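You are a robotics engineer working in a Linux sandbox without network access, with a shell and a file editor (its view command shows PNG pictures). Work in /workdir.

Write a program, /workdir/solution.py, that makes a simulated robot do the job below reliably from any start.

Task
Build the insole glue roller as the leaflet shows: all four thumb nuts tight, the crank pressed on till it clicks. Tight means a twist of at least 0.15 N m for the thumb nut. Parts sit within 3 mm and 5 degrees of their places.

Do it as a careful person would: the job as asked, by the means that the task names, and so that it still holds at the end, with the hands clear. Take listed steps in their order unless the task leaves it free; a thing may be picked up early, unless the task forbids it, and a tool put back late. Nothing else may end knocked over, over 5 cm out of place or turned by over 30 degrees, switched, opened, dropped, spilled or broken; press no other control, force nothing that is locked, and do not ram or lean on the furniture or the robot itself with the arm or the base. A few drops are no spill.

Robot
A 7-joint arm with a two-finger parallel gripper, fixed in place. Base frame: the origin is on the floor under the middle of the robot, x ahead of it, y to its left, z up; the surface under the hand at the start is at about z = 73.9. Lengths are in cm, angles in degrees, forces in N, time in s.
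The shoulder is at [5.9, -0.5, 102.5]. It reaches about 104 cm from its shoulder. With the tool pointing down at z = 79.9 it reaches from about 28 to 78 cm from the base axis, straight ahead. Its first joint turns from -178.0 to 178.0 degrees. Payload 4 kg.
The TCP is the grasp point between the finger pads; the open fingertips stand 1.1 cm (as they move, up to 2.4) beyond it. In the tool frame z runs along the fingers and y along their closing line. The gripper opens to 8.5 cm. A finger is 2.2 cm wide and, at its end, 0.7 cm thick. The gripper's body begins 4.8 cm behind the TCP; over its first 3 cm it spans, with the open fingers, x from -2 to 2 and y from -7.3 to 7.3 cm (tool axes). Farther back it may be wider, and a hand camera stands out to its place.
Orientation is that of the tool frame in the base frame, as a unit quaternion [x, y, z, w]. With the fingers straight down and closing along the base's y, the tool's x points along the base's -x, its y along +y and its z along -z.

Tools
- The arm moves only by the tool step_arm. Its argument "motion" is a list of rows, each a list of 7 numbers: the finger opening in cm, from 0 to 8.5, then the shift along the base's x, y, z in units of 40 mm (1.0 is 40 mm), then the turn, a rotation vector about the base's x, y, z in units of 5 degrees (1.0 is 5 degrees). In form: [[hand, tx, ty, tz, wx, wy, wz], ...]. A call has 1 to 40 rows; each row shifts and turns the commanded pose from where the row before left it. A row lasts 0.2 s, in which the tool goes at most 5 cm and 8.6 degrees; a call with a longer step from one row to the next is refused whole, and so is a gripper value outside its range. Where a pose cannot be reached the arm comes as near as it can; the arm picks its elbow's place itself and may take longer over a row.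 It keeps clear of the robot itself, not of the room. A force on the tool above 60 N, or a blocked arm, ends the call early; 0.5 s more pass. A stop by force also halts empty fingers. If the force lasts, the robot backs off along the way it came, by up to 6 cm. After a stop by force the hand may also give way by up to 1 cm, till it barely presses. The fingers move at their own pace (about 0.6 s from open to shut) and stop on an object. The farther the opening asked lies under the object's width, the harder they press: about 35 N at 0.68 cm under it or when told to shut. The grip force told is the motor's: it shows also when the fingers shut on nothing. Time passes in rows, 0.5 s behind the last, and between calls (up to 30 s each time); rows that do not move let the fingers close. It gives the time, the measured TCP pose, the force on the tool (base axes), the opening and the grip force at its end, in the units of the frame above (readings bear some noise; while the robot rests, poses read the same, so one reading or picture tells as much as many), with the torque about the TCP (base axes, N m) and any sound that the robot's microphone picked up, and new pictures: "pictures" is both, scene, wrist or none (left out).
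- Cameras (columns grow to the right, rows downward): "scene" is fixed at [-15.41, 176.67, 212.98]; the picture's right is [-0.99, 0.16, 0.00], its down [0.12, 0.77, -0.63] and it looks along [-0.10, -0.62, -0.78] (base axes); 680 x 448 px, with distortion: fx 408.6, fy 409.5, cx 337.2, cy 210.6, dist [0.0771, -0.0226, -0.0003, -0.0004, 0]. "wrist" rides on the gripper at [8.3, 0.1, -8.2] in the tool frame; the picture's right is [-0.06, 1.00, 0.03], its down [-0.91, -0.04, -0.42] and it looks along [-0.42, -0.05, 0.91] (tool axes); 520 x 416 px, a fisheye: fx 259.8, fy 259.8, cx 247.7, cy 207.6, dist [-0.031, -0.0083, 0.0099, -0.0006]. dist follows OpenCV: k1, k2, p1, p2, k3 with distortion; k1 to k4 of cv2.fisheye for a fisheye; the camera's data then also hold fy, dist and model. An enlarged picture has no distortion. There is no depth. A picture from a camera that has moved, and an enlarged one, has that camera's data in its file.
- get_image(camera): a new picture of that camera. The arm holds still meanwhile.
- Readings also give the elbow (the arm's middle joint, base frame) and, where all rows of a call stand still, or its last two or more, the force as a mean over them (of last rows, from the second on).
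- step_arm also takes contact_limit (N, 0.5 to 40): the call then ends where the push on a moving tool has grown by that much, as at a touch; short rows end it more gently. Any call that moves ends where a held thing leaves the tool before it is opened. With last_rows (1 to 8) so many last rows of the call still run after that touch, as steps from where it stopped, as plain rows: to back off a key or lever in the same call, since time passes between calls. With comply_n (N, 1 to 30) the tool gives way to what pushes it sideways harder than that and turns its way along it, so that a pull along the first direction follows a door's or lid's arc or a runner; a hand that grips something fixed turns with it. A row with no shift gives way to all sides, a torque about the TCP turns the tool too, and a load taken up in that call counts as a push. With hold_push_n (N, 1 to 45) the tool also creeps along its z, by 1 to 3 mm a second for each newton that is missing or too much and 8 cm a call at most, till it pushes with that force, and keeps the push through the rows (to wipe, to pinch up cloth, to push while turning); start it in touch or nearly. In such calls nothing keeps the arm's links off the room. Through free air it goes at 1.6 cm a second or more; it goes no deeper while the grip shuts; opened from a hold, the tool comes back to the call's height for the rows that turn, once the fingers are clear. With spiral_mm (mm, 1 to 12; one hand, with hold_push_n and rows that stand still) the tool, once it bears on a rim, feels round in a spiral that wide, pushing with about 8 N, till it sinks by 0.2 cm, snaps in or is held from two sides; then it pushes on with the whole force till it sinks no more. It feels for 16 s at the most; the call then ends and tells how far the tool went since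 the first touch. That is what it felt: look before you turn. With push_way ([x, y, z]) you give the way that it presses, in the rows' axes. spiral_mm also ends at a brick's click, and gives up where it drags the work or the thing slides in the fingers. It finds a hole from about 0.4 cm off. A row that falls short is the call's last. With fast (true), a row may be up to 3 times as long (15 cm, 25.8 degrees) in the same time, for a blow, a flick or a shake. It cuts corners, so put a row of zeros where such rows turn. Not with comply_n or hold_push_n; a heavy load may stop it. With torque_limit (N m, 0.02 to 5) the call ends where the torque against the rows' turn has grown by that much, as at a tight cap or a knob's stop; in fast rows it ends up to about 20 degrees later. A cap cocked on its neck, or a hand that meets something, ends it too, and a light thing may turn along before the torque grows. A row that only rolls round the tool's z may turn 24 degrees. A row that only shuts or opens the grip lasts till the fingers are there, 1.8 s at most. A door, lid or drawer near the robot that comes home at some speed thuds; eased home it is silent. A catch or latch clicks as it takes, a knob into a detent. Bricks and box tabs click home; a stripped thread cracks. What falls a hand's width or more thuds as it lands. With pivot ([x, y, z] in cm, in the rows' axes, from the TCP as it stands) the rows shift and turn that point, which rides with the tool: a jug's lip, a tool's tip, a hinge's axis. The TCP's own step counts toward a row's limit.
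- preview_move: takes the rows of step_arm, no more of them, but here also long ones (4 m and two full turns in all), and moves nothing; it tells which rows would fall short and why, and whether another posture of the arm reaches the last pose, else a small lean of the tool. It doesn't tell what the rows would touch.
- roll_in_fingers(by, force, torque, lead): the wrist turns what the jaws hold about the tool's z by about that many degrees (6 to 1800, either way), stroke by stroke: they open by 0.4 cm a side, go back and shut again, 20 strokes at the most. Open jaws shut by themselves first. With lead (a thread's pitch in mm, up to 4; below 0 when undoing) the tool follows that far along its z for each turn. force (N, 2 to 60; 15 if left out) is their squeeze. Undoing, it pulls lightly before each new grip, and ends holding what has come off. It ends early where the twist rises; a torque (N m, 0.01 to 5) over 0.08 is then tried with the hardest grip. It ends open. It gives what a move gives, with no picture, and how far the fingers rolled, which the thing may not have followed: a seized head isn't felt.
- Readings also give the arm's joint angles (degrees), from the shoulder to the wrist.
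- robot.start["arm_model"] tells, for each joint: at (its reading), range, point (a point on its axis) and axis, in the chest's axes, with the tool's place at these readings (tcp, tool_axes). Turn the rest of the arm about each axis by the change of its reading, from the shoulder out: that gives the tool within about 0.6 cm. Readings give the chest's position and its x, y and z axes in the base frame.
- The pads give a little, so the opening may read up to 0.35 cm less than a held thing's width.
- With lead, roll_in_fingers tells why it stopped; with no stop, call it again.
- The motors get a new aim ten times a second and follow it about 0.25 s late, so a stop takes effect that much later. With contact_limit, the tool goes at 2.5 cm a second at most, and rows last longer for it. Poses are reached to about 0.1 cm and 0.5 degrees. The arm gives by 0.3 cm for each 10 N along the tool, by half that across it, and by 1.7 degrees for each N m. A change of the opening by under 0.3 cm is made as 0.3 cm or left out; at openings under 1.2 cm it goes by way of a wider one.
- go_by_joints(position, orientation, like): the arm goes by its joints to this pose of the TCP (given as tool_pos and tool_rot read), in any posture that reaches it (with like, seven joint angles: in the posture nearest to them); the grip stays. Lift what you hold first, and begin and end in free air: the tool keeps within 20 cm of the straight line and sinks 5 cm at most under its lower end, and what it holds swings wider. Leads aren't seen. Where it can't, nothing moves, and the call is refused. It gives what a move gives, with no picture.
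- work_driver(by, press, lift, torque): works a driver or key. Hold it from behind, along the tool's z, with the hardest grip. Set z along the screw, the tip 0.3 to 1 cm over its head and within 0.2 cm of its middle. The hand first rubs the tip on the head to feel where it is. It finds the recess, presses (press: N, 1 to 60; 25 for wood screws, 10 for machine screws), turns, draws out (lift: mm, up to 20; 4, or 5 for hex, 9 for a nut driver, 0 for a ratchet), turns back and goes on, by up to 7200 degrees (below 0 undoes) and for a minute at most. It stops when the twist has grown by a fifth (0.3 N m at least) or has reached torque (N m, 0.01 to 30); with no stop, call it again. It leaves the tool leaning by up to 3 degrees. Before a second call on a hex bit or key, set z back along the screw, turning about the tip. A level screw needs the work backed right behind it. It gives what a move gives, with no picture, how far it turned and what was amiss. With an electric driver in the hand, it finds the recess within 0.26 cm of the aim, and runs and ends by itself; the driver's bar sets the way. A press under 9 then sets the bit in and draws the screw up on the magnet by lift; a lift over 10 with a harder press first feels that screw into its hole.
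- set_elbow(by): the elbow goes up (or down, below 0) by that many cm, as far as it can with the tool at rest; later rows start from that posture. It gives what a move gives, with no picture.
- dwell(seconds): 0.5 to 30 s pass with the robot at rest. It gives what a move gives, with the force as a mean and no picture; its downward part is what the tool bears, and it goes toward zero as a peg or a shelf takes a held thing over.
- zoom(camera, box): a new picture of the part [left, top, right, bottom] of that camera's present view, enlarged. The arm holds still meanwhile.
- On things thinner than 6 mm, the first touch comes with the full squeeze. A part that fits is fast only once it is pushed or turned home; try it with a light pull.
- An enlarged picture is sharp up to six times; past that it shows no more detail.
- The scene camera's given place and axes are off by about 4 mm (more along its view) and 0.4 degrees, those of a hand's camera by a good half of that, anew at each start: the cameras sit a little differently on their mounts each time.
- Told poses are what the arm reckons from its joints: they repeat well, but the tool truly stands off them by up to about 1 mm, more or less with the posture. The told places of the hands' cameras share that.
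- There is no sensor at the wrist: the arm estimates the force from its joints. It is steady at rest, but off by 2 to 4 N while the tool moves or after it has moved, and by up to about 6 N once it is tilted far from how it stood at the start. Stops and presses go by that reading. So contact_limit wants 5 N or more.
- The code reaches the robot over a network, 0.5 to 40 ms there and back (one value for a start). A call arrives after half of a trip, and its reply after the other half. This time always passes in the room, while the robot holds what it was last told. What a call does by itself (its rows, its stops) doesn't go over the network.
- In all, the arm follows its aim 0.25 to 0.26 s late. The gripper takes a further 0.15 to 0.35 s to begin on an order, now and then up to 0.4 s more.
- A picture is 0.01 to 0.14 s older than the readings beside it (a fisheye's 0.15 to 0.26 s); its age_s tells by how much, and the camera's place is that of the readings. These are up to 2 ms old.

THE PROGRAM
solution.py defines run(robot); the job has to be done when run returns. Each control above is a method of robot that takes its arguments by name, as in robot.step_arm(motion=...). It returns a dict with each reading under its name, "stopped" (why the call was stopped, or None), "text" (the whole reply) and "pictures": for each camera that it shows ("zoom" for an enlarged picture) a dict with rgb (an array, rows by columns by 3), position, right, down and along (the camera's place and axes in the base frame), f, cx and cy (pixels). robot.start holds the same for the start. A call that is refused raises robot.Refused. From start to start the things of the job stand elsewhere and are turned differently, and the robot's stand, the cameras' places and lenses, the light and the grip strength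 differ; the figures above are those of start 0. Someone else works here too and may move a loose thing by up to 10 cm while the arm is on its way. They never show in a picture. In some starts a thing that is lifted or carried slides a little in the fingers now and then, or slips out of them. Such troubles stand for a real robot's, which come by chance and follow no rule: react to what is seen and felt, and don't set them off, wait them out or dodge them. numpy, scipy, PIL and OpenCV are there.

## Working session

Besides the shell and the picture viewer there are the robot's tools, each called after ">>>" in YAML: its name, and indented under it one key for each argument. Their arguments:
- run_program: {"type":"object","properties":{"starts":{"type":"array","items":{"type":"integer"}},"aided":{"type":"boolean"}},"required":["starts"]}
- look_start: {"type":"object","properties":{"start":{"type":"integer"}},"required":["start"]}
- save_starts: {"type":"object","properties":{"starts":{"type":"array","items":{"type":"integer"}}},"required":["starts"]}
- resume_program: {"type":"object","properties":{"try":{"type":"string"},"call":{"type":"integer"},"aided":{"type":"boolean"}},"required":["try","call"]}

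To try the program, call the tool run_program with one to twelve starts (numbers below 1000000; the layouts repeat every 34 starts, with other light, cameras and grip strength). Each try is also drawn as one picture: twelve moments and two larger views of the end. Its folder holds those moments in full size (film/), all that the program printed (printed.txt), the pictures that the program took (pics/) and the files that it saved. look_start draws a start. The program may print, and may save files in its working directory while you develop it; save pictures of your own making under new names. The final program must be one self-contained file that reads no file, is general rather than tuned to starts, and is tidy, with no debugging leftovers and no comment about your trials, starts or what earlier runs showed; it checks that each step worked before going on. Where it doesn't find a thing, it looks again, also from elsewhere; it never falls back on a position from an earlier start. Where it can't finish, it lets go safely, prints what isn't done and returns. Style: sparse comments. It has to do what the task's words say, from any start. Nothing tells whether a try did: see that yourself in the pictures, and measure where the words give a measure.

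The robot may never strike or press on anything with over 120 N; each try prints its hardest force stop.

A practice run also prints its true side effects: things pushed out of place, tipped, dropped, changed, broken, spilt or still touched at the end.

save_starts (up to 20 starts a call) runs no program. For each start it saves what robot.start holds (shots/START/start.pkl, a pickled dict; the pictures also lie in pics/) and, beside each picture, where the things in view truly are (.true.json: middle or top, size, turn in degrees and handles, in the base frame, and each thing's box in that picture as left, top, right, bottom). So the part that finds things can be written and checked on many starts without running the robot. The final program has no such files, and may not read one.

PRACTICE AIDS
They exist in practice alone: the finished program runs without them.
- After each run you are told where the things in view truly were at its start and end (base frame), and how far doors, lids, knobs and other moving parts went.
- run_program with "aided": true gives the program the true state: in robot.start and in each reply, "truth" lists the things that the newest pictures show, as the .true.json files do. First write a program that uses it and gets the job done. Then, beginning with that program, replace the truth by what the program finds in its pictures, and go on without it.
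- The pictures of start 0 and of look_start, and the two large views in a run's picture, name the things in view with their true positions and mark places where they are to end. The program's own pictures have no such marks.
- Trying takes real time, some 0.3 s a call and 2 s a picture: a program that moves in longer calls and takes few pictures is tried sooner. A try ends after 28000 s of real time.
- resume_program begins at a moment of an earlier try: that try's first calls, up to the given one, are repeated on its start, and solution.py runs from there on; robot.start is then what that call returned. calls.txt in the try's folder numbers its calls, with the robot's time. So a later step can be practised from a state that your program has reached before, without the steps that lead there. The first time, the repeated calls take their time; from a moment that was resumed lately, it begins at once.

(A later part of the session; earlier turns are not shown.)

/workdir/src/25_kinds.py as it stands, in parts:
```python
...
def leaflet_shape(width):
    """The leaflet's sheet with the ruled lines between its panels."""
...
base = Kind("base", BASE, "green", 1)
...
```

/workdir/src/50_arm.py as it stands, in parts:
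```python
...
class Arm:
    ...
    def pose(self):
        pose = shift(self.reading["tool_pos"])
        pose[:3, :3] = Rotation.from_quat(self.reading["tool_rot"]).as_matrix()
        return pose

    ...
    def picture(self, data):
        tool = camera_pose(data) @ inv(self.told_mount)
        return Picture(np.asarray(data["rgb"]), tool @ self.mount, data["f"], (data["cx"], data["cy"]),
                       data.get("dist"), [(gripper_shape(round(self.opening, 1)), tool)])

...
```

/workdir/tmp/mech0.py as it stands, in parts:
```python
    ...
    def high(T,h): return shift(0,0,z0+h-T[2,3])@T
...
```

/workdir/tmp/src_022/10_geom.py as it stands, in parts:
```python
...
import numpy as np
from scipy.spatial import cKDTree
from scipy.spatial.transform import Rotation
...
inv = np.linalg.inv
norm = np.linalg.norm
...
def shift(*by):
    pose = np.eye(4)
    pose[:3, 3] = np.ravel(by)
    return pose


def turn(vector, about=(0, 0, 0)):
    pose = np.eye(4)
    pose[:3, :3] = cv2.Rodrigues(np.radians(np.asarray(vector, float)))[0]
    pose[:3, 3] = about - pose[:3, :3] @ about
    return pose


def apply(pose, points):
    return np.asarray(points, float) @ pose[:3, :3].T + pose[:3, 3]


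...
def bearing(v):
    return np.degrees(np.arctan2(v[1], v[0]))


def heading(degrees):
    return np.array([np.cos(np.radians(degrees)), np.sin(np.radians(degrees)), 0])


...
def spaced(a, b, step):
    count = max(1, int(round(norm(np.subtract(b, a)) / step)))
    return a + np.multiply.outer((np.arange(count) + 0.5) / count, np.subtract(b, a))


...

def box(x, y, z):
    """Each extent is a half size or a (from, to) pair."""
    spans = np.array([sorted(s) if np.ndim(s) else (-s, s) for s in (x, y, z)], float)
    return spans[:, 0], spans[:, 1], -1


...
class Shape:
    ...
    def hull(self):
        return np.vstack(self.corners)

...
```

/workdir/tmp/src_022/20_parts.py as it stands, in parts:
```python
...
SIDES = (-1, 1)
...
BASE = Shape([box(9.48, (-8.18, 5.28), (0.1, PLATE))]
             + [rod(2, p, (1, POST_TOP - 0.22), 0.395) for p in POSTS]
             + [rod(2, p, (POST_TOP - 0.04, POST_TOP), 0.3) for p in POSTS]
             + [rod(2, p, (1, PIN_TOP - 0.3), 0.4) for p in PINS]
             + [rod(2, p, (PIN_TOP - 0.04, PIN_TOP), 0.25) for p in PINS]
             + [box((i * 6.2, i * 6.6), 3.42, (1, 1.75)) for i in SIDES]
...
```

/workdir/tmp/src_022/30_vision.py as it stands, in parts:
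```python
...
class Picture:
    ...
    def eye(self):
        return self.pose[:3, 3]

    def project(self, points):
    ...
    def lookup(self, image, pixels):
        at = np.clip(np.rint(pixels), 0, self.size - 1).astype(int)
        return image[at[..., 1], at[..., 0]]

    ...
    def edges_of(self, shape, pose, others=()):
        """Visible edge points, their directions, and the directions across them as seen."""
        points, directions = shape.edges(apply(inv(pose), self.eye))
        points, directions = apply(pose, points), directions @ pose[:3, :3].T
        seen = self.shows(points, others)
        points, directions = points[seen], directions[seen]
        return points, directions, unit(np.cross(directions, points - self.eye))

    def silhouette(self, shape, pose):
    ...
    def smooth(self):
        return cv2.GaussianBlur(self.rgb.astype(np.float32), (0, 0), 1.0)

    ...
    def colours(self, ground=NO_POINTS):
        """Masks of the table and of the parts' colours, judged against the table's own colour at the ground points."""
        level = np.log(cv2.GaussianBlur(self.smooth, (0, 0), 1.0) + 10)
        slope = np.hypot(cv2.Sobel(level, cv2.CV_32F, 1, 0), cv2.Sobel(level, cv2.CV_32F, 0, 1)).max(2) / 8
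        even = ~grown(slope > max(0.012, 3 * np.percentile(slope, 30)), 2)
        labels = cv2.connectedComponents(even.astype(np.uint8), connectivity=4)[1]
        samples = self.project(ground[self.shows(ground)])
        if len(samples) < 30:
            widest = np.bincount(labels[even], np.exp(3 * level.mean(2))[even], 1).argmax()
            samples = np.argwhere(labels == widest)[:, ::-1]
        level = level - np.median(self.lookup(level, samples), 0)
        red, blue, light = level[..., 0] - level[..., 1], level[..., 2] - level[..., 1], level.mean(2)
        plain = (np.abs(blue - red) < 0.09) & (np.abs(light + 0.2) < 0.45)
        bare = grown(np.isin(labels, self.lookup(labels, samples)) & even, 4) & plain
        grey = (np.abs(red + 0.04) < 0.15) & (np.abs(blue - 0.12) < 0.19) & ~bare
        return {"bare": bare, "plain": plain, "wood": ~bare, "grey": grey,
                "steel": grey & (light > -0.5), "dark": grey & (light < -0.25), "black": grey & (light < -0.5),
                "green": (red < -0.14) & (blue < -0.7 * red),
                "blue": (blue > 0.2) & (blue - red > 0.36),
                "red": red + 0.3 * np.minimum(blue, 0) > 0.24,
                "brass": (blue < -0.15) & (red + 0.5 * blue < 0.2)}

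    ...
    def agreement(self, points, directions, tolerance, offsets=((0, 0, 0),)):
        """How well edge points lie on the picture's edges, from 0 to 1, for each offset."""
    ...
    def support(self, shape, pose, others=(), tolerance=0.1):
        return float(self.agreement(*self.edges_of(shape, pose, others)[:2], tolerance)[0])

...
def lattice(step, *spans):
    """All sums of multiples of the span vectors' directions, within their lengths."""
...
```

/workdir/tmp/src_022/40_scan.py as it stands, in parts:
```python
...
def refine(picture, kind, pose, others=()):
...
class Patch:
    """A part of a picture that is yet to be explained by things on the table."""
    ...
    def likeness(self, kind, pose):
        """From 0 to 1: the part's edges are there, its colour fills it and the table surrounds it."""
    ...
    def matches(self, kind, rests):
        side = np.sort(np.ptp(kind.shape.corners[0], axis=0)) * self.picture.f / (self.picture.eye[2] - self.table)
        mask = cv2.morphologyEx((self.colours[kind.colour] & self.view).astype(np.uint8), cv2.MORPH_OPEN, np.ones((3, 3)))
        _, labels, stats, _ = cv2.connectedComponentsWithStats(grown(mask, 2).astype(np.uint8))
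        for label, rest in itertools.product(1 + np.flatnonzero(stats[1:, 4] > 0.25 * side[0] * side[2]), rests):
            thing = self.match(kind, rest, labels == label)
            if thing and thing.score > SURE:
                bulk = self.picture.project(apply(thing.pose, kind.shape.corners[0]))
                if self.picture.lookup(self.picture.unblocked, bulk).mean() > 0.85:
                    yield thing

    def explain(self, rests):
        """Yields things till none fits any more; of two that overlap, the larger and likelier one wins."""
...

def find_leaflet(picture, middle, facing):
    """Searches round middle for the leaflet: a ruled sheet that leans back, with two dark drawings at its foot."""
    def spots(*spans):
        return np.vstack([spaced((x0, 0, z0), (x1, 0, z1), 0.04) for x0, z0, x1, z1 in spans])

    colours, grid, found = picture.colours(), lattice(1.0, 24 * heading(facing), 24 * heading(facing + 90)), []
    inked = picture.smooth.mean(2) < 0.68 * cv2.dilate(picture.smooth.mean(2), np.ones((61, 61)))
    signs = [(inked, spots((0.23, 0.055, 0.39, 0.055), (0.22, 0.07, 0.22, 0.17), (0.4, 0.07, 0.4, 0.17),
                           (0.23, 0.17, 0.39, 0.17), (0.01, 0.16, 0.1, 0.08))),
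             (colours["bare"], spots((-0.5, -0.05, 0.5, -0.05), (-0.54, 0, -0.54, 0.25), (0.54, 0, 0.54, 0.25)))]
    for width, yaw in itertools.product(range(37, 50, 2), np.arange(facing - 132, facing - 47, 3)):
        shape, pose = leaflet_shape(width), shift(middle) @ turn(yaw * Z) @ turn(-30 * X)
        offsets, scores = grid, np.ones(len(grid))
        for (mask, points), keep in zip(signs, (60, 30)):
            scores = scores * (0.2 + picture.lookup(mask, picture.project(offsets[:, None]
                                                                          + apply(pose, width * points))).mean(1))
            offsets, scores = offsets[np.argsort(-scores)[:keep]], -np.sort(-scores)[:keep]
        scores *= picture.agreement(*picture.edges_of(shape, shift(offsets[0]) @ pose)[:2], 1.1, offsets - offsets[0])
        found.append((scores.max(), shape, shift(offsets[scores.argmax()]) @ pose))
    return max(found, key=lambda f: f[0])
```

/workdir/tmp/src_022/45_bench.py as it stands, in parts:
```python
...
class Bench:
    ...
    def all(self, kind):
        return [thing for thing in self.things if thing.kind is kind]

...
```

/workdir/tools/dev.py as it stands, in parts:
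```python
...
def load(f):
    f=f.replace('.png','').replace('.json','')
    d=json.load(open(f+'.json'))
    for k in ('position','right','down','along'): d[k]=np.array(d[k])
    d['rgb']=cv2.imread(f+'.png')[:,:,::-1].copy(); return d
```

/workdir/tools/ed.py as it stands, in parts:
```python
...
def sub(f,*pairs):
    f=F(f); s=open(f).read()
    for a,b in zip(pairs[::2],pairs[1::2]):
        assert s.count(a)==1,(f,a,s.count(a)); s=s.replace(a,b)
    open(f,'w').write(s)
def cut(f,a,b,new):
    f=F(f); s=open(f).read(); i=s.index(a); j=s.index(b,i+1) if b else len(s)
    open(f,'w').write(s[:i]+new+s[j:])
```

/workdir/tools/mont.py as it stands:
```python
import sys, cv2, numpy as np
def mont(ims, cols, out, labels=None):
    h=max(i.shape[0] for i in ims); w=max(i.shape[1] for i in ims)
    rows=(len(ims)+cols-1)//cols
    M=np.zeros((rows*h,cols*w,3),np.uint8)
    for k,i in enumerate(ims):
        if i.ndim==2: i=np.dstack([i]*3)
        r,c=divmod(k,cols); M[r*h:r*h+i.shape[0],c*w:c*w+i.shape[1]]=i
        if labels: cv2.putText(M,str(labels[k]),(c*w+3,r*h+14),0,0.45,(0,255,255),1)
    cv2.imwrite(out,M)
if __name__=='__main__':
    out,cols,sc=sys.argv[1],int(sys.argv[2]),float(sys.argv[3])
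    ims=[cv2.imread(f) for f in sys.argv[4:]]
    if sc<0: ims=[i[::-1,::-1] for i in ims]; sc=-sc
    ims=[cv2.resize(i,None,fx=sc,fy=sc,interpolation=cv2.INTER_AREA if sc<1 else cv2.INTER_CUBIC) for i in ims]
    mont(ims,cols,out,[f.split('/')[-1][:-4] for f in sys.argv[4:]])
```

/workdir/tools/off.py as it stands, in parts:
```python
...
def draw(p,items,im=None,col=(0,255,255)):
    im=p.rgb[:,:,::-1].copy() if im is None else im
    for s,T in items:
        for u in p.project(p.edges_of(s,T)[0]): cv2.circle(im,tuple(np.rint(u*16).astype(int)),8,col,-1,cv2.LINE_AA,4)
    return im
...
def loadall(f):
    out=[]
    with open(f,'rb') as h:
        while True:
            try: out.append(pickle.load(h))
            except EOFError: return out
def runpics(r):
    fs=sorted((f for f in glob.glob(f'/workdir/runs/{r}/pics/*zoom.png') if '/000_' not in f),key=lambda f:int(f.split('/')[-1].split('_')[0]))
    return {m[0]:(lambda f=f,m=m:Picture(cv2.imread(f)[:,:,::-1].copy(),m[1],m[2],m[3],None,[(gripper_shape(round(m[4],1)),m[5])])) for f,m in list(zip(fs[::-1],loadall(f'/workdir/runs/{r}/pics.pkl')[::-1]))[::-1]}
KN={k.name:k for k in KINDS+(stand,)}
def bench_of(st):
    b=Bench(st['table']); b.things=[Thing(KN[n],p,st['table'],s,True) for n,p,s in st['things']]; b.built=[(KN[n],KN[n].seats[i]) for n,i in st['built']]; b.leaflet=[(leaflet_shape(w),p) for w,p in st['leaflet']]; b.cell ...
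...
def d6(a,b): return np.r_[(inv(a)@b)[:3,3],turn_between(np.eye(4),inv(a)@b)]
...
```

View /workdir/tmp/a.png

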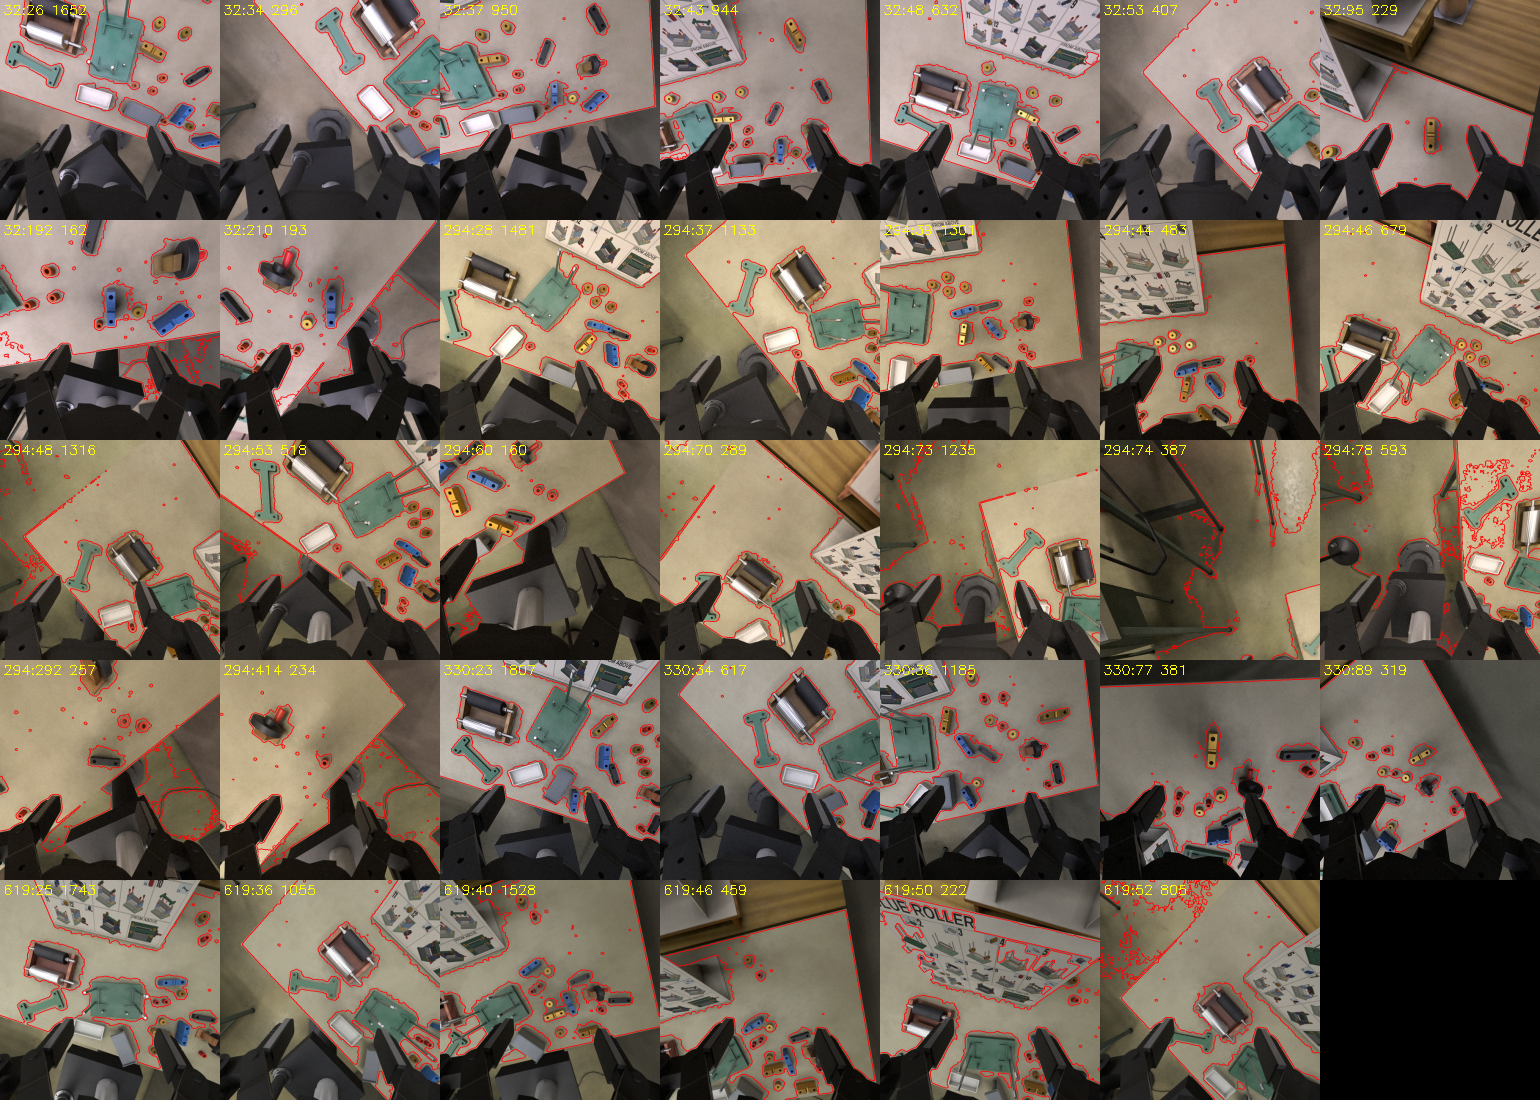

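```bash
cd /workdir && cp -r src tmp/src_024; python tmp/t4.py | tr '|' '\n' | awk '{printf "%s:%s,%s ", $1,$3,$11}'; echo; cat tmp/t2.py; python - <<'E'
import json,pickle,numpy as np
for s in range(34):
    T=json.load(open(f'/workdir/shots/{s}/pics/000_scene.true.json')); T=T if isinstance(T,list) else T['things']
    st=pickle.load(open(f'/workdir/shots/{s}/start.pkl','rb')); p=np.array(st['tool_pos'])-(6,0,0)
    b=[t for t in T if 'base' in t['name']]
    if s==0: print([t['name'] for t in T]); print([t for t in T if 'leaf' in t['name']])
    if b:
        c=np.array(b[0].get('centre',b[0].get('middle')))-(6,0,0); print(s,'%.0f/%.0f'%(np.degrees(np.arctan2(c[1],c[0])-np.arctan2(p[1],p[0])),np.hypot(*c[:2])),end='; ')
E
```

```text
1:64/65,40 11:48/48,27 21:57/57,41 30:57/57,33 32:39/40,17 6:60/61,31 114:54/54,30 149:48/49,35 185:54/54,31 221:58/58,38 256:46/46,27 294:95/95,-97 330:41/42,16 365:43/43,15 400:50/51,32 439:58/58,26 444:53/54,34 480:48/48,36 510:59/60,9 547:62/63,31 583:71/71,29 619:50/50,23 654:63/64,26 694:54/54,32 730:45/45,26 767:62/62,29 802:76/78,21 844:48/48,31 879:51/52,37 917:62/66,21 :, 
exec(open('/workdir/tools/off.py').read())
for f in sorted(glob.glob('/workdir/runs/02[234]_*/state.pkl')):
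    st=loadall(f)[0]; b=bench_of(st); az=bearing(b.base.pose[:3,3]-(6,0,0))
    if not b.leaflet: print(f,'no leaflet'); continue
    w,T=st['leaflet'][0]; L=b.leaflet_points()
    print(f.split('/')[-2][9:],int(f.split('/')[-2][9:])%34,w,apply(turn(-az*Z),T[:3,3]-b.base.pose[:3,3])[:2].round(),round(wrap(bearing(T[:3,0])-az+90)),round(norm((L-b.base.pose[:3,3])[:,:2],axis=1).min()),end=' | ')
r='024_start730'; st=loadall(f'/workdir/runs/{r}/state.pkl')[0]; b=bench_of(st); P=runpics(r)
ns=[n for n in sorted(P) if n<73 and P[n]().f<420]; ns=ns[1:2]+ns[2:4]
mont([draw(P[n](),b.bodies()+b.leaflet) for n in ns],3,'/workdir/tmp/a.png',ns)
['glue roller base', 'glue trough', 'bottom bearing', 'bottom bearing', 'ribbed roller', 'feed plate', 'middle bearing', 'middle bearing', 'rubber roller', 'bearing cover', 'bearing cover', 'buffer sleeve', 'buffer sleeve', 'buffer sleeve', 'buffer sleeve', 'top bridge']
[]
0 -19/51; 1 1/62; 2 42/57; 3 26/51; 4 17/56; 5 -30/46; 6 -30/52; 7 41/39; 8 6/46; 9 -18/54; 10 29/65; 11 6/52; 12 15/51; 13 -22/57; 14 48/57; 15 7/50; 16 49/46; 17 45/59; 18 13/45; 19 46/55; 20 15/52; 21 50/69; 22 -23/55; 23 -0/63; 24 5/56; 25 6/48; 26 -13/58; 27 -7/44; 28 59/49; 29 28/59; 30 -3/61; 31 4/49; 32 31/59; 33 -42/61; 
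```

```bash
cd /workdir && cat tools/ed.py; python - <<'E'
import pickle,numpy as np
print([int(np.hypot(*(np.array(pickle.load(open(f'/workdir/shots/{s}/start.pkl','rb'))['tool_pos'][:2])-(6,0)))) for s in range(37)])
E
cat > tmp/t6.py <<'E'
exec(open('/workdir/tools/off.py').read())
for f in sorted(glob.glob('/workdir/runs/02[1234]_*/state.pkl')+glob.glob('/workdir/runs/019_*/state.pkl')):
    st=loadall(f)[0]; b=bench_of(st); az=bearing(b.base.pose[:3,3]-(6,0,0)); r=f.split('/')[-2]
    w,T=st['leaflet'][0]; F=T@turn(30*X); loc=apply(inv(F),b.base.pose[:3,3]); hull=apply(inv(F),b.base.hull)
    P=runpics(r); meta={m[0]:m for m in loadall(f'/workdir/runs/{r}/pics.pkl')}
    ns=sorted(P); k=[i for i in range(len(ns)-4) if meta[ns[i]][2]<420 and all(meta[ns[i+j]][2]>420 for j in (1,2,3,4))][0]
    p=P[ns[k]](); sc=find_leaflet(p,b.base.pose[:3,3]+22*heading(az),az)[0]
    print(r[2:].replace('start',''),int(r[9:])%34,ns[k],'base %.0f %.0f hull %.0f sc %.2f'%(loc[0],loc[1],hull[:,1].max(),sc),end=' | ')
E
python tmp/t6.py
```

```text
import glob
def F(f): return f if '/' in f else glob.glob(f'/workdir/src/{f}*')[0]
def sub(f,*pairs):
    f=F(f); s=open(f).read()
    for a,b in zip(pairs[::2],pairs[1::2]):
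        assert s.count(a)==1,(f,a,s.count(a)); s=s.replace(a,b)
    open(f,'w').write(s)
def cut(f,a,b,new):
    f=F(f); s=open(f).read(); i=s.index(a); j=s.index(b,i+1) if b else len(s)
    open(f,'w').write(s[:i]+new+s[j:])
[50, 40, 36, 43, 50, 49, 39, 40, 41, 43, 40, 40, 43, 44, 48, 42, 48, 48, 48, 40, 47, 48, 41, 42, 43, 43, 40, 48, 48, 40, 41, 45, 40, 47, 41, 48, 43]
9_1 1 6 base 8 -20 hull -10 sc 1.22 | 9_10 10 5 base 6 -9 hull -2 sc 0.73 | 9_21 21 37 base -4 -12 hull -5 sc 0.79 | 9_23 23 6 base -10 -11 hull -3 sc 0.64 | 9_27 27 26 base -4 -24 hull -14 sc 1.35 | 9_30 30 7 base -5 -14 hull -3 sc 1.24 | 9_32 32 12 base -7 -20 hull -11 sc 1.20 | 9_9 9 9 base -8 -21 hull -13 sc 1.22 | 1_21 21 29 base -4 -12 hull -5 sc 0.79 | 1_3 3 9 base -3 -20 hull -14 sc 1.15 | 1_30 30 5 base -5 -14 hull -3 sc 1.26 | 1_32 32 9 base -7 -21 hull -11 sc 1.20 | 1_5 5 5 base 4 -24 hull -17 sc 1.29 | 1_7 7 9 base 8 -21 hull -15 sc 0.94 | 2_1 1 5 base 10 -20 hull -9 sc 1.19 | 2_11 11 5 base 0 -15 hull -5 sc 1.16 | 2_21 21 29 base -4 -12 hull -5 sc 0.65 | 2_30 30 5 base -4 -14 hull -3 sc 1.20 | 2_32 32 9 base -7 -21 hull -11 sc 1.20 | 2_6 6 7 base -1 -18 hull -12 sc 0.69 | 3_114 12 11 base -3 -21 hull -14 sc 1.25 | 3_149 13 5 base 8 -19 hull -12 sc 1.17 | 3_185 15 21 base -2 -23 hull -17 sc 0.57 | 3_221 17 7 base -5 -21 hull -11 sc 1.24 | 3_256 18 9 base 0 -19 hull -12 sc 1.15 | 3_294 22 13 base -11 -19 hull -8 sc 1.18 | 3_330 24 7 base 3 -14 hull -2 sc 1.24 | 3_365 25 7 base 9 -26 hull -16 sc 1.22 | 3_400 26 5 base 2 -16 hull -4 sc 1.23 | 3_439 31 11 base -2 -19 hull -7 sc 1.13 | 3_444 2 5 base -3 -18 hull -10 sc 0.93 | 3_480 4 5 base 9 -21 hull -10 sc 1.23 | 4_510 0 7 base 11 -21 hull -11 sc 1.11 | 4_547 3 5 base -3 -20 hull -14 sc 0.78 | 4_583 5 7 base 4 -23 hull -17 sc 1.30 | 4_619 7 9 base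 8 -21 hull -14 sc 1.04 | 4_654 8 36 base -3 -18 hull -12 sc 1.01 | 4_694 14 22 base 4 -23 hull -15 sc 1.11 | 4_730 16 7 base 18 6 hull 13 sc 0.50 | 4_767 19 52 base -15 -17 hull -6 sc 0.00 | 4_802 20 5 base -4 -21 hull -14 sc 1.17 | 4_844 28 11 base -1 -24 hull -18 sc 1.16 | 4_879 29 7 base -9 -20 hull -8 sc 0.95 | 4_917 33 5 base -4 -12 hull -2 sc 0.98 | 
```

```bash
cd /workdir && cat > tmp/t7.py <<'E'
exec(open('/workdir/tools/off.py').read())
ims=[];nm=[]
for r,n in [('019_start10',5),('019_start23',6),('022_start21',29),('022_start6',7),('023_start185',21),('024_start547',5),('024_start730',7),('024_start767',0),('023_start444',5),('024_start917',5)]:
    st=loadall(f'/workdir/runs/{r}/state.pkl')[0]; b=bench_of(st); P=runpics(r)
    if not n: print([(m[0],int(m[2])) for m in loadall(f'/workdir/runs/{r}/pics.pkl')[:14]]); n=[m[0] for m in loadall(f'/workdir/runs/{r}/pics.pkl') if m[2]<420][1]
    ims.append(cv2.resize(draw(P[n](),b.leaflet,col=(0,0,255)),(380,380),interpolation=cv2.INTER_AREA)); nm.append(r)
mont(ims,4,'/workdir/tmp/a.png',nm)
E
sed -i 's/astype(int)),8,col/astype(int)),16,col/' tools/off.py; python tmp/t7.py; for r in 024_start654 022_start21 024_start694; do echo $r; head -n 14 runs/$r/trace.txt | cut -c1-260 | awk '{print $1,$2,$3,$6,$7,$8,$9,$10,$11,$24,$25,$26,$27,$28,$29,$30,$31,$32}'; done
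```

```text
[(2, 266), (3, 613), (5, 266), (7, 475), (9, 444), (11, 456), (14, 418), (21, 266), (22, 596), (23, 337), (24, 680), (25, 909), (26, 605), (28, 266)]
024_start654
1 step_arm 29 [50.19, -23.03, 105.72] [-2.5, 0.5, -0.6] mean force: [-2.47, 0.59, -0.51]    
3 step_arm 14 [36.26, -39.57, 105.72] [1.1, -0.2, -0.9] mean force: [1.08, -0.13, -0.94]    
5 step_arm 19 [55.75, -2.22, 105.7] [0.6, -1.2, -0.1] mean force: [0.61, -1.09, -0.15]    
7 step_arm 25 [16.75, -48.63, 105.72] [0.5, 1.0, 0.1] mean force: [0.38, 1.03, 0.1]    
9 step_arm 30 [52.03, 19.03, 105.73] [-0.3, -0.9, -1.6] mean force: [-0.31, -0.81, -1.61]    
11 step_arm 37 [-8.97, -47.48, 105.7] [0.4, 0.2, -0.1] mean force: [0.3, 0.09, -0.14]    
13 step_arm 40 [36.32, 39.49, 105.73] [1.5, -0.6, -1.2]         
14 step_arm 3 [36.34, 39.44, 105.73] [1.5, -0.5, -1.3] mean force: [1.48, -0.53, -1.25]    
16 step_arm 31 [61.66, -28.98, 105.73] [0.4, -1.1, -0.7] mean force: [0.19, -0.78, -0.83]    
18 step_arm 15 [44.21, -49.8, 105.74] [2.9, 1.1, 0.7] mean force: [2.66, 1.14, 0.56]    
20 step_arm 22 [68.69, -2.76, 105.72] [0.7, 2.9, -1.6] mean force: [0.61, 2.94, -1.47]    
22 step_arm 29 [19.55, -61.33, 105.72] [0.2, -0.1, -2.4] mean force: [0.38, -0.01, -2.66]    
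24 step_arm 36 [64.05, 23.98, 105.68] [1.2, 0.4, -0.8] mean force: [1.45, 0.33, -0.71]    
26 step_arm 40 [-11.63, -60.31, 105.71] [2.1, 0.3, -0.2]         
022_start21
1 step_arm 32 [56.6, 0.37, 105.35] [0.5, 0.6, -0.6] mean force: [0.48, 0.31, -0.65]    
3 step_arm 14 [51.93, -20.99, 105.46] [-0.1, 0.5, -0.8] mean force: [-0.05, 0.27, -0.7]    
5 step_arm 20 [51.63, 21.69, 105.42] [2.1, 0.4, -0.2] mean force: [2.12, 0.33, -0.35]    
7 step_arm 25 [38.8, -38.43, 105.42] [-0.2, -1.0, -0.4] mean force: [-0.25, -1.01, -0.66]    
9 step_arm 31 [38.14, 38.96, 105.47] [2.9, 1.0, -1.3] mean force: [2.36, 1.05, -1.27]    
12 step_arm 13 [48.07, 51.67, 107.0] [2.4, 1.4, -0.3] mean force: [2.39, 1.21, -0.02]    
14 step_arm 28 [48.66, 53.89, 99.01] [0.7, -0.4, -0.4] mean force: [0.37, -0.02, -0.09]    
16 step_arm 20 [50.47, 56.07, 99.01] [0.0, 0.8, -0.4] mean force: [0.7, 0.53, -0.44]    
18 step_arm 20 [52.66, 54.28, 99.04] [0.6, 1.0, 0.8] mean force: [0.81, 0.44, 0.45]    
20 step_arm 20 [50.78, 52.09, 99.0] [0.9, -0.2, 1.0] mean force: [0.98, -0.12, 0.97]    
22 step_arm 36 [50.74, 54.09, 94.85] [-0.3, -0.1, 0.4] mean force: [-0.01, -0.1, 0.24]    
23 step_arm 40 69.0 [50.75, 54.01, 78.81] [0.6, 0.9, 80.9]        
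24 step_arm 7 70.5 [50.78, 54.05, 78.72] [0.3, 0.0, 81.0] stopped in row 5: the force on the
25 step_arm 8 72.0 [50.76, 54.05, 78.72] [0.4, -0.4, 81.0] stopped in row 5: the force on the
024_start694
1 step_arm 22 [5.96, 49.93, 105.49] [-0.3, 0.1, 0.5] mean force: [-0.31, 0.3, 0.3]    
4 step_arm 18 [40.45, 46.03, 107.02] [-0.3, 1.1, 0.5] mean force: [-0.07, 1.03, 0.64]    
6 step_arm 28 [37.65, 43.85, 98.4] [-0.9, 0.8, -0.7] mean force: [-0.69, 0.65, -0.71]    
8 step_arm 19 [39.43, 46.04, 98.42] [-0.4, 0.3, 0.8] mean force: [-0.27, 0.27, 0.51]    
10 step_arm 19 [41.67, 44.29, 98.38] [-0.3, 0.3, -0.9] mean force: [-0.2, 0.34, -0.82]    
12 step_arm 19 [39.89, 42.1, 98.36] [1.1, 0.6, -0.6] mean force: [0.93, 0.68, -0.67]    
14 step_arm 14 [39.13, 43.97, 94.7] [-0.3, 0.4, -1.6] mean force: [-0.17, 0.21, -1.66]    
15 step_arm 40 42.4 [39.14, 43.94, 78.67] [-0.8, 1.9, -66.0]        
16 step_arm 7 43.9 [39.13, 43.94, 78.45] [-0.7, 1.7, -66.0] stopped in row 5: the force on the
17 step_arm 7 45.4 [39.14, 43.95, 78.45] [-0.8, 1.8, -66.0] stopped in row 5: the force on the
18 dwell 0 46.5 [39.14, 43.94, 78.45] [-0.5, 1.7, -66.0] mean force: [-0.57, 1.73, 0.13]   
19 step_arm 8 [39.16, 43.91, 94.77] [1.3, -0.5, -2.0]         
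20 step_arm 21 [30.74, 33.61, 106.52] [1.1, 1.1, 0.2] mean force: [1.12, 0.89, 0.15]    
29 step_arm 14 [10.63, 41.46, 106.52] [0.7, -0.7, -0.1] mean force: [0.82, -0.64, -0.04]    
```

View /workdir/tmp/a.png

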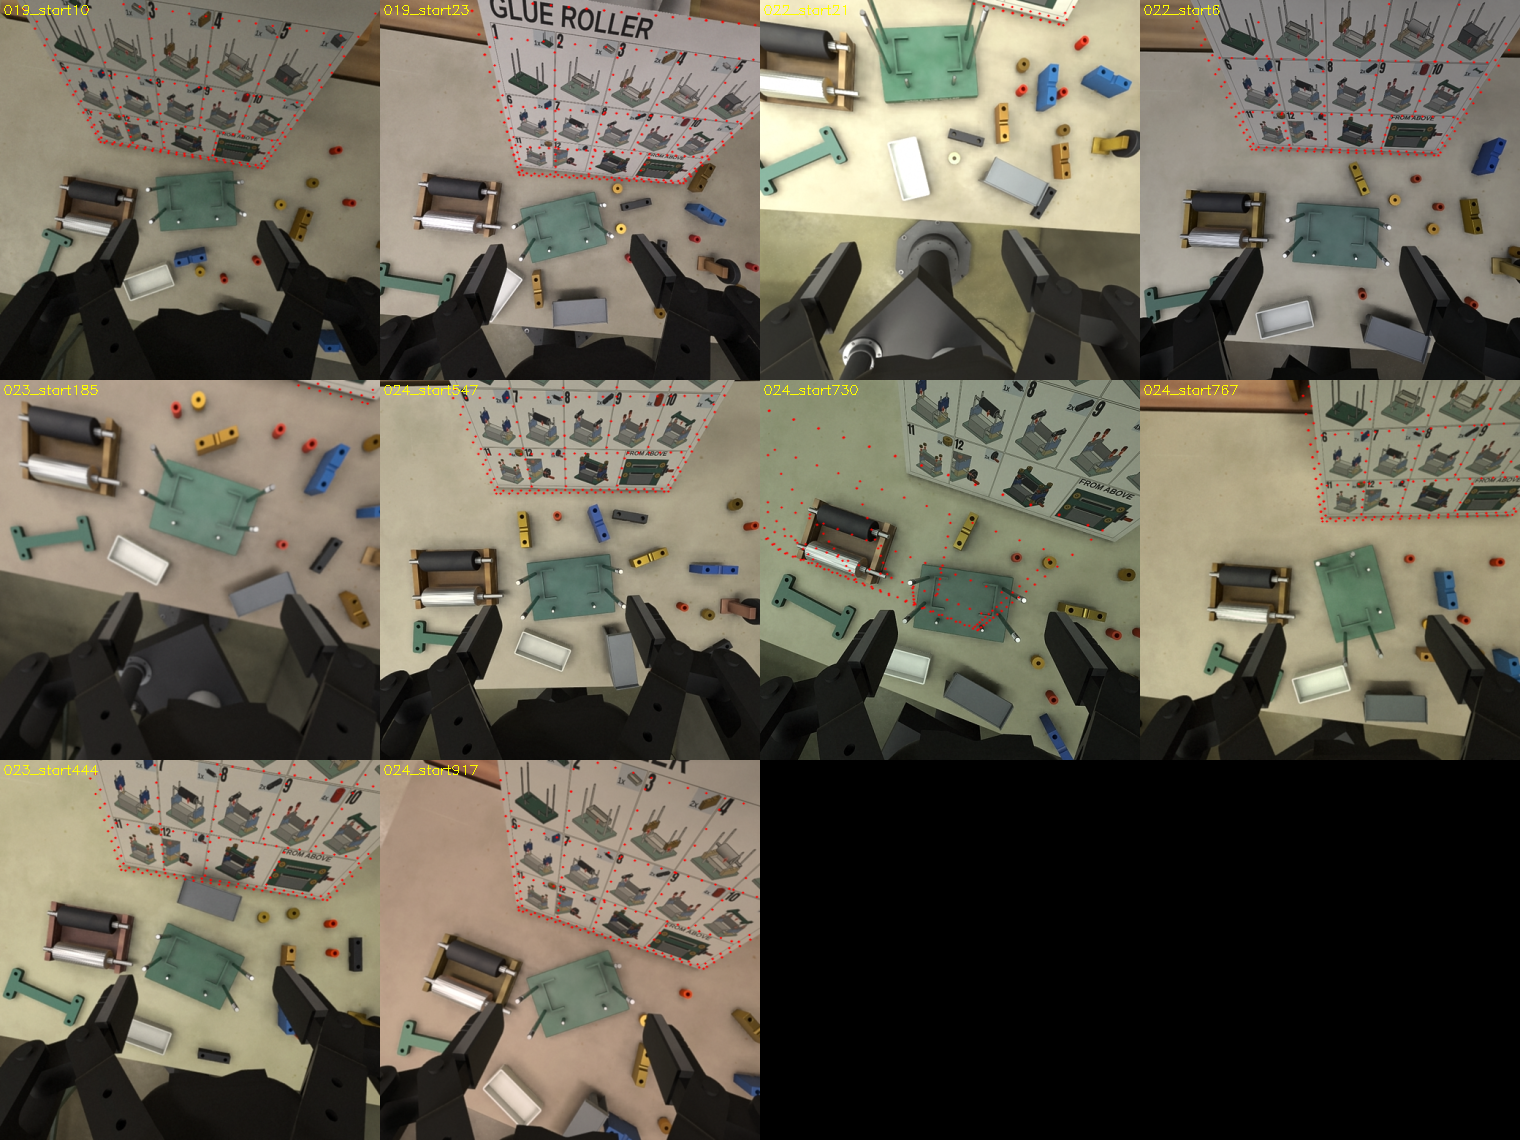

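```bash
cd /workdir && cat > tmp/t8.py <<'E'
exec(open('/workdir/tools/off.py').read())
r='024_start654'; P=runpics(r); b=bench_of(loadall(f'/workdir/runs/{r}/state.pkl')[0]); print(b.base.pose[:3,3])
ns=[n for n in P if n<37]
mont([cv2.resize(P[n]().rgb[:,:,::-1],(230,230),interpolation=cv2.INTER_AREA) for n in ns],6,'/workdir/tmp/a.png',ns)
E
python tmp/t8.py; cat runs/024_start654/printed.txt | head -5
```

```text
[ 42.63 -30.74  73.72]
The glue roller is built: all four thumb nuts are tight and the crank has clicked on.
```

View /workdir/tmp/a.png

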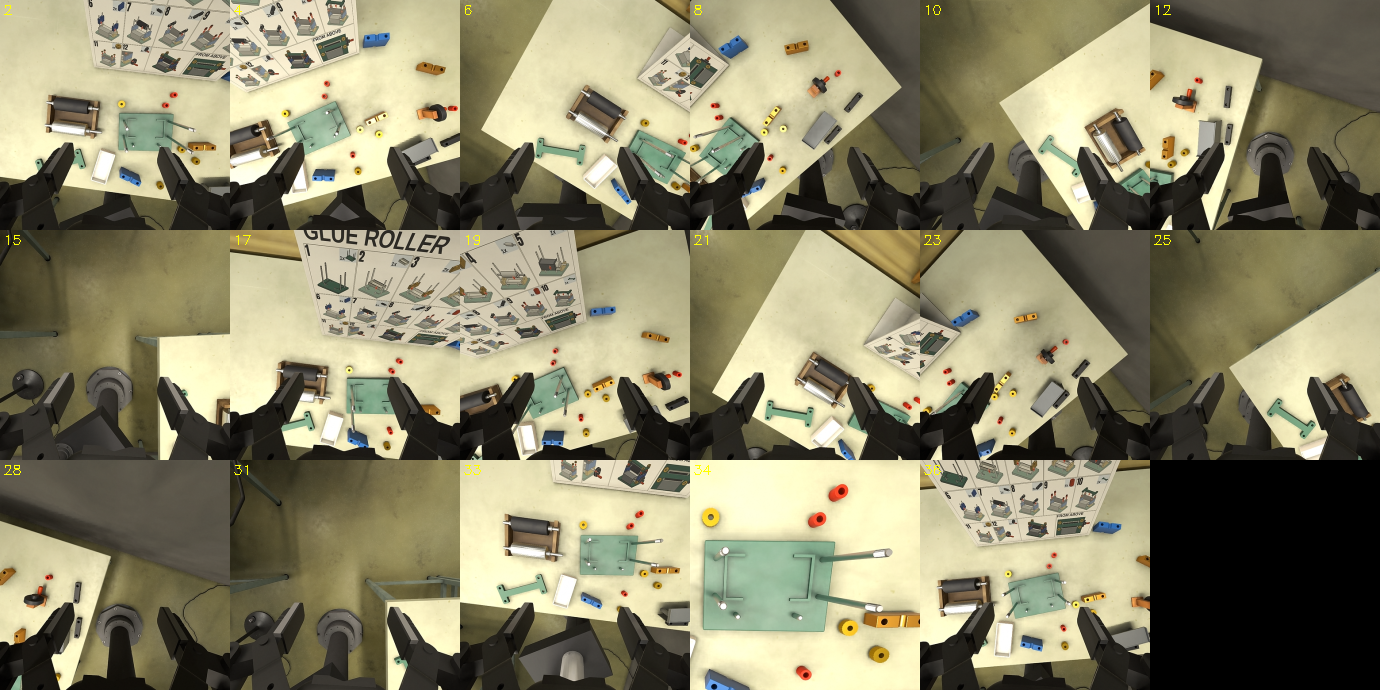

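```bash
cd /workdir && cat > tmp/t8.py <<'E'
exec(open('/workdir/tools/off.py').read())
ims=[]
for r,n in ('024_start654',2),('024_start654',4),('024_start654',33),('024_start730',7):
    P=runpics(r); b=bench_of(loadall(f'/workdir/runs/{r}/state.pkl')[0]); p=P[n](); pa=Patch(p,73.9,[])
    im=p.rgb[:,:,::-1].copy(); im[pa.colours['bare']]=(255,200,200); im[pa.colours['green']]=(0,255,0); im[~pa.view]//=2; ims.append(im)
    inside=p.silhouette(BASE,b.base.pose)
    print(n,pa.likeness(base,refine(p,base,b.base.pose)),p.support(BASE,refine(p,base,b.base.pose),(),.3),np.median(p.rgb[inside],0),np.median(p.rgb[pa.colours['bare']],0),[(t.score) for t in pa.matches(base,[np.eye(4)])])
inked = p.smooth.mean(2) < 0.68 * cv2.dilate(p.smooth.mean(2), np.ones((61, 61))); ims.append(inked.astype(np.uint8)*255)
mont([cv2.resize(i,(300,300),interpolation=cv2.INTER_AREA) for i in ims],5,'/workdir/tmp/a.png')
E
python tmp/t8.py
```

```text
2 0.836545059051503 0.8302199244499207 [132. 160. 134.] [222. 215. 173.] []
4 0.8194857517719542 0.8173378705978394 [152. 181. 153.] [242. 235. 189.] []
33 0.8679881873611749 0.8553335070610046 [143. 172. 144.] [240. 232. 187.] [0.8510586357028667]
7 0.0 0.8755782842636108 [76. 99. 84.] [142. 149. 119.] []
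```

View /workdir/tmp/a.png

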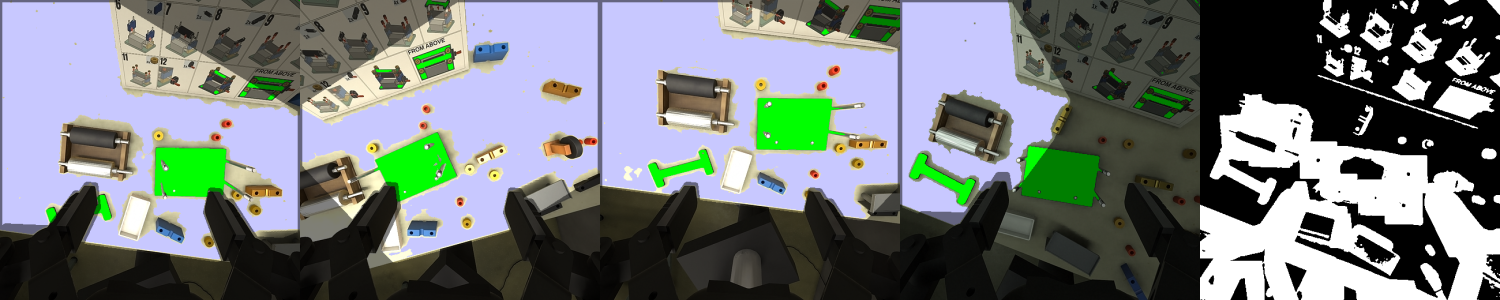

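```bash
cd /workdir && diff -rq src tmp/src_024; PYTHONPATH=tools python - <<'E'
from ed import *
sub('10','from scipy.spatial import cKDTree','from scipy.spatial import ConvexHull, cKDTree',
'''def box(x, y, z):''','''class Area:
    """A convex part of the floor plan that grows with the points that are added to it."""

    def __init__(self):
        self.corners, self.sides = np.zeros((0, 2)), None

    def add(self, points):
        hull = ConvexHull(np.vstack([self.corners, points[:, :2]]))
        self.corners, self.sides = hull.points[hull.vertices], hull.equations

    def beyond(self, points):
        """How far each point lies beyond each side."""
        return points[:, :2] @ self.sides[:, :2].T + self.sides[:, 2]


def circle(centre, radius):
    return centre + radius * np.array([heading(a) for a in range(0, 360, 30)])


def box(x, y, z):''')
sub('30','''        if len(samples) < 30:
            widest = np.bincount(labels[even], np.exp(3 * level.mean(2))[even], 1).argmax()
            samples = np.argwhere(labels == widest)[:, ::-1]
        level = level - np.median(self.lookup(level, samples), 0)
''','''        if len(samples) < 30:
            sizes = np.bincount(labels[even], np.exp(3 * level.mean(2))[even], 1)
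            tones, regions = level[labels == sizes.argmax()], np.flatnonzero(sizes > 0.15 * sizes.max())
        else:
            tones, regions = self.lookup(level, samples), self.lookup(labels, samples)
        level = level - np.median(tones, 0)
''','np.isin(labels, self.lookup(labels, samples))','np.isin(labels, regions)')
sub('40','bulk).mean() > 0.85:','bulk).mean() > (0.7 if kind is base else 0.85):')
cut('40','def find_leaflet',None,'''def find_leaflet(picture, work, facing):
    """Searches behind the work for the leaflet: a ruled sheet that leans back, with two dark drawings at its foot."""
    def spots(*spans):
        return np.vstack([spaced((x0, 0, z0), (x1, 0, z1), 0.04) for x0, z0, x1, z1 in spans])

    grid, found = lattice(1.0, 22 * X, 15 * Y) + 22 * Y, []
    inked = picture.smooth.mean(2) < 0.68 * cv2.dilate(picture.smooth.mean(2), np.ones((61, 61)))
    signs = [(inked, spots((0.23, 0.055, 0.39, 0.055), (0.22, 0.07, 0.22, 0.17), (0.4, 0.07, 0.4, 0.17),
                           (0.23, 0.17, 0.39, 0.17), (0.01, 0.16, 0.1, 0.08))),
             (picture.colours()["bare"],
              spots((-0.5, -0.05, 0.5, -0.05), (-0.54, 0, -0.54, 0.25), (0.54, 0, 0.54, 0.25)))]
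    for width, yaw in itertools.product(range(37, 50, 2), np.arange(facing - 132, facing - 47, 3)):
        shape, pose = leaflet_shape(width), shift(work) @ turn(yaw * Z) @ turn(-30 * X)
        offsets, scores = apply(turn(yaw * Z), grid), np.ones(len(grid))
        for (mask, points), floor, keep in zip(signs, (0.2, 0.6), (60, 30)):
            pixels = picture.project(offsets[:, None] + apply(pose, width * points))
            scores = scores * (floor + picture.lookup(mask, pixels).mean(1)) / (floor + 1)
            offsets, scores = offsets[np.argsort(-scores)[:keep]], -np.sort(-scores)[:keep]
        scores *= picture.agreement(*picture.edges_of(shape, shift(offsets[0]) @ pose)[:2], 1.1, offsets - offsets[0])
        found.append((scores.max(), shape, shift(offsets[scores.argmax()]) @ pose))
    return max(found, key=lambda f: f[0])


''')
E
cat > tmp/t6.py <<'E'
exec(open('/workdir/tools/off.py').read())
for f in sorted(glob.glob('/workdir/runs/02[1234]_*/state.pkl')+glob.glob('/workdir/runs/019_*/state.pkl')):
    st=loadall(f)[0]; b=bench_of(st); az=bearing(b.base.pose[:3,3]-(6,0,0)); r=f.split('/')[-2]
    w,T=st['leaflet'][0]
    P=runpics(r); meta={m[0]:m for m in loadall(f'/workdir/runs/{r}/pics.pkl')}
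    ns=sorted(P); k=[i for i in range(len(ns)) if meta[ns[i]][1][2,3]<b.table+36][0]-1
    sc,sh,Q=find_leaflet(P[ns[k]](),b.base.pose[:3,3],az)
    first=None
    for i in range(k):
        if meta[ns[i]][2]<280:
            ts=list(Patch(P[ns[i]](),73.9,[]).explain({base:[np.eye(4)]}))
            if ts: first=(i,[(round(norm(d6(b.base.pose,t.pose)[:2]),1),round(d6(b.base.pose,t.pose)[5])) for t in ts]); break
    print(r[2:].replace('start',''),'%.2f d%.1f'%(sc,max(norm(apply(Q,s*sh.high[0]*X)-apply(T,s*w/2*X)) for s in SIDES)),str(first).replace('np.float64',''),end=' | ')
E
python tmp/t6.py
```

```text
9_1 0.86 d0.4 (0, [((0.3), 0)]) | 9_10 0.70 d0.5 (0, [((0.3), -1)]) | 9_21 0.77 d1.0 (4, [((0.3), -1)]) | 9_23 0.67 d2.2 (0, [((0.3), 2)]) | 9_27 0.88 d1.0 (0, [((0.2), 0)]) | 9_30 0.83 d2.0 (0, [((0.2), 0)]) | 9_32 0.93 d1.5 (2, [((0.1), 0)]) | 9_9 0.84 d1.5 (0, [((0.1), 0)]) | 1_21 0.76 d1.5 (4, [((0.3), -1)]) | 1_3 0.90 d1.9 (2, [((0.6), 1)]) | 1_30 0.88 d1.8 (0, [((0.2), 0)]) | 1_32 0.89 d1.5 (2, [((0.1), 0)]) | 1_5 0.88 d0.3 (0, [((0.2), 0)]) | 1_7 0.73 d1.4 (2, [((0.3), 1)]) | 2_1 0.81 d1.5 (0, [((0.3), 0)]) | 2_11 0.87 d0.8 (0, [((0.1), 1)]) | 2_21 0.76 d1.7 (4, [((0.3), -1)]) | 2_30 0.82 d1.1 (0, [((0.2), 0)]) | 2_32 0.88 d1.5 (2, [((0.1), 0)]) | 2_6 0.77 d1.2 (1, [((0.3), 0)]) | 3_114 0.86 d1.6 (2, [((0.2), 0)]) | 3_149 0.77 d0.7 (0, [((0.1), 0)]) | 3_185 0.85 d0.4 (0, [((0.3), 0)]) | 3_221 0.89 d0.3 (1, [((0.3), 1)]) | 3_256 0.80 d2.4 (0, [((0.3), -180)]) | 3_294 0.89 d0.5 (2, [((0.1), 0)]) | 3_330 0.83 d0.8 (1, [((0.1), 0)]) | 3_365 0.89 d0.5 (1, [((0.2), 1)]) | 3_400 0.87 d0.4 (0, [((0.5), 0)]) | 3_439 0.78 d2.1 (1, [((0.4), -2)]) | 3_444 0.67 d0.5 (0, [((0.8), 1)]) | 3_480 0.87 d0.3 (0, [((0.2), 0)]) | 4_510 0.78 d0.2 (1, [((0.4), 0)]) | 4_547 0.81 d0.3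 (0, [((0.1), 0)]) | 4_583 0.87 d0.6 None | 4_619 0.80 d3.6 (0, [((0.8), 0)]) | 4_654 0.78 d4.3 (0, [((0.3), 0)]) | 4_694 0.74 d2.8 (0, [((0.9), 3)]) | 4_730 0.75 d33.4 (1, [((0.5), 1)]) | 4_767 0.56 d0.4 (0, [((0.3), 0)]) | 4_802 0.74 d2.7 (0, [((0.3), 0)]) | 4_844 0.83 d2.8 (2, [((0.3), 0)]) | 4_879 0.69 d3.1 (1, [((0.2), -1)]) | 4_917 0.72 d1.0 (0, [((0.4), 2)]) | 
```

```bash
cd /workdir && cat > tmp/t8.py <<'E'
exec(open('/workdir/tools/off.py').read())
ims=[];nm=[]
for r in '024_start619 024_start654 024_start879 024_start767 024_start730'.split():
    b=bench_of(loadall(f'/workdir/runs/{r}/state.pkl')[0]); az=bearing(b.base.pose[:3,3]-(6,0,0)); P=runpics(r); meta={m[0]:m for m in loadall(f'/workdir/runs/{r}/pics.pkl')}
    ns=sorted(P); k=[i for i in range(len(ns)) if meta[ns[i]][1][2,3]<b.table+36][0]-1; p=P[ns[k]]()
    sc,sh,Q=find_leaflet(p,b.base.pose[:3,3],az)
    ims.append(draw(p,[(sh,Q)],draw(p,b.leaflet,col=(255,0,0)),col=(0,0,255))); nm.append(r)
for r,n in ('024_start583',2),('024_start583',4),('023_start256',2):
    P=runpics(r); b=bench_of(loadall(f'/workdir/runs/{r}/state.pkl')[0]); p=P[n](); pa=Patch(p,73.9,[])
    im=p.rgb[:,:,::-1].copy(); im[pa.colours['bare']]=(255,200,200); im[pa.colours['green']]=(0,255,0); im[~pa.view]//=2; ims.append(im); nm.append(r)
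    print(n,pa.likeness(base,refine(p,base,b.base.pose)),[(t.score) for t in pa.matches(base,[np.eye(4)])],[(m[0],int(m[2])) for m in loadall(f'/workdir/runs/{r}/pics.pkl')[:5]])
mont([cv2.resize(i,(360,360),interpolation=cv2.INTER_AREA) for i in ims],4,'/workdir/tmp/a.png',nm)
E
python tmp/t8.py
```

```text
2 0.0 [] [(2, 281), (4, 281), (5, 599), (7, 281), (9, 422)]
4 0.7861108839143529 [0.8021869030175941] [(2, 281), (4, 281), (5, 599), (7, 281), (9, 422)]
2 0.8353179097175598 [np.float64(0.5795651053934402)] [(2, 251), (4, 251), (6, 251), (7, 655), (9, 251)]
```

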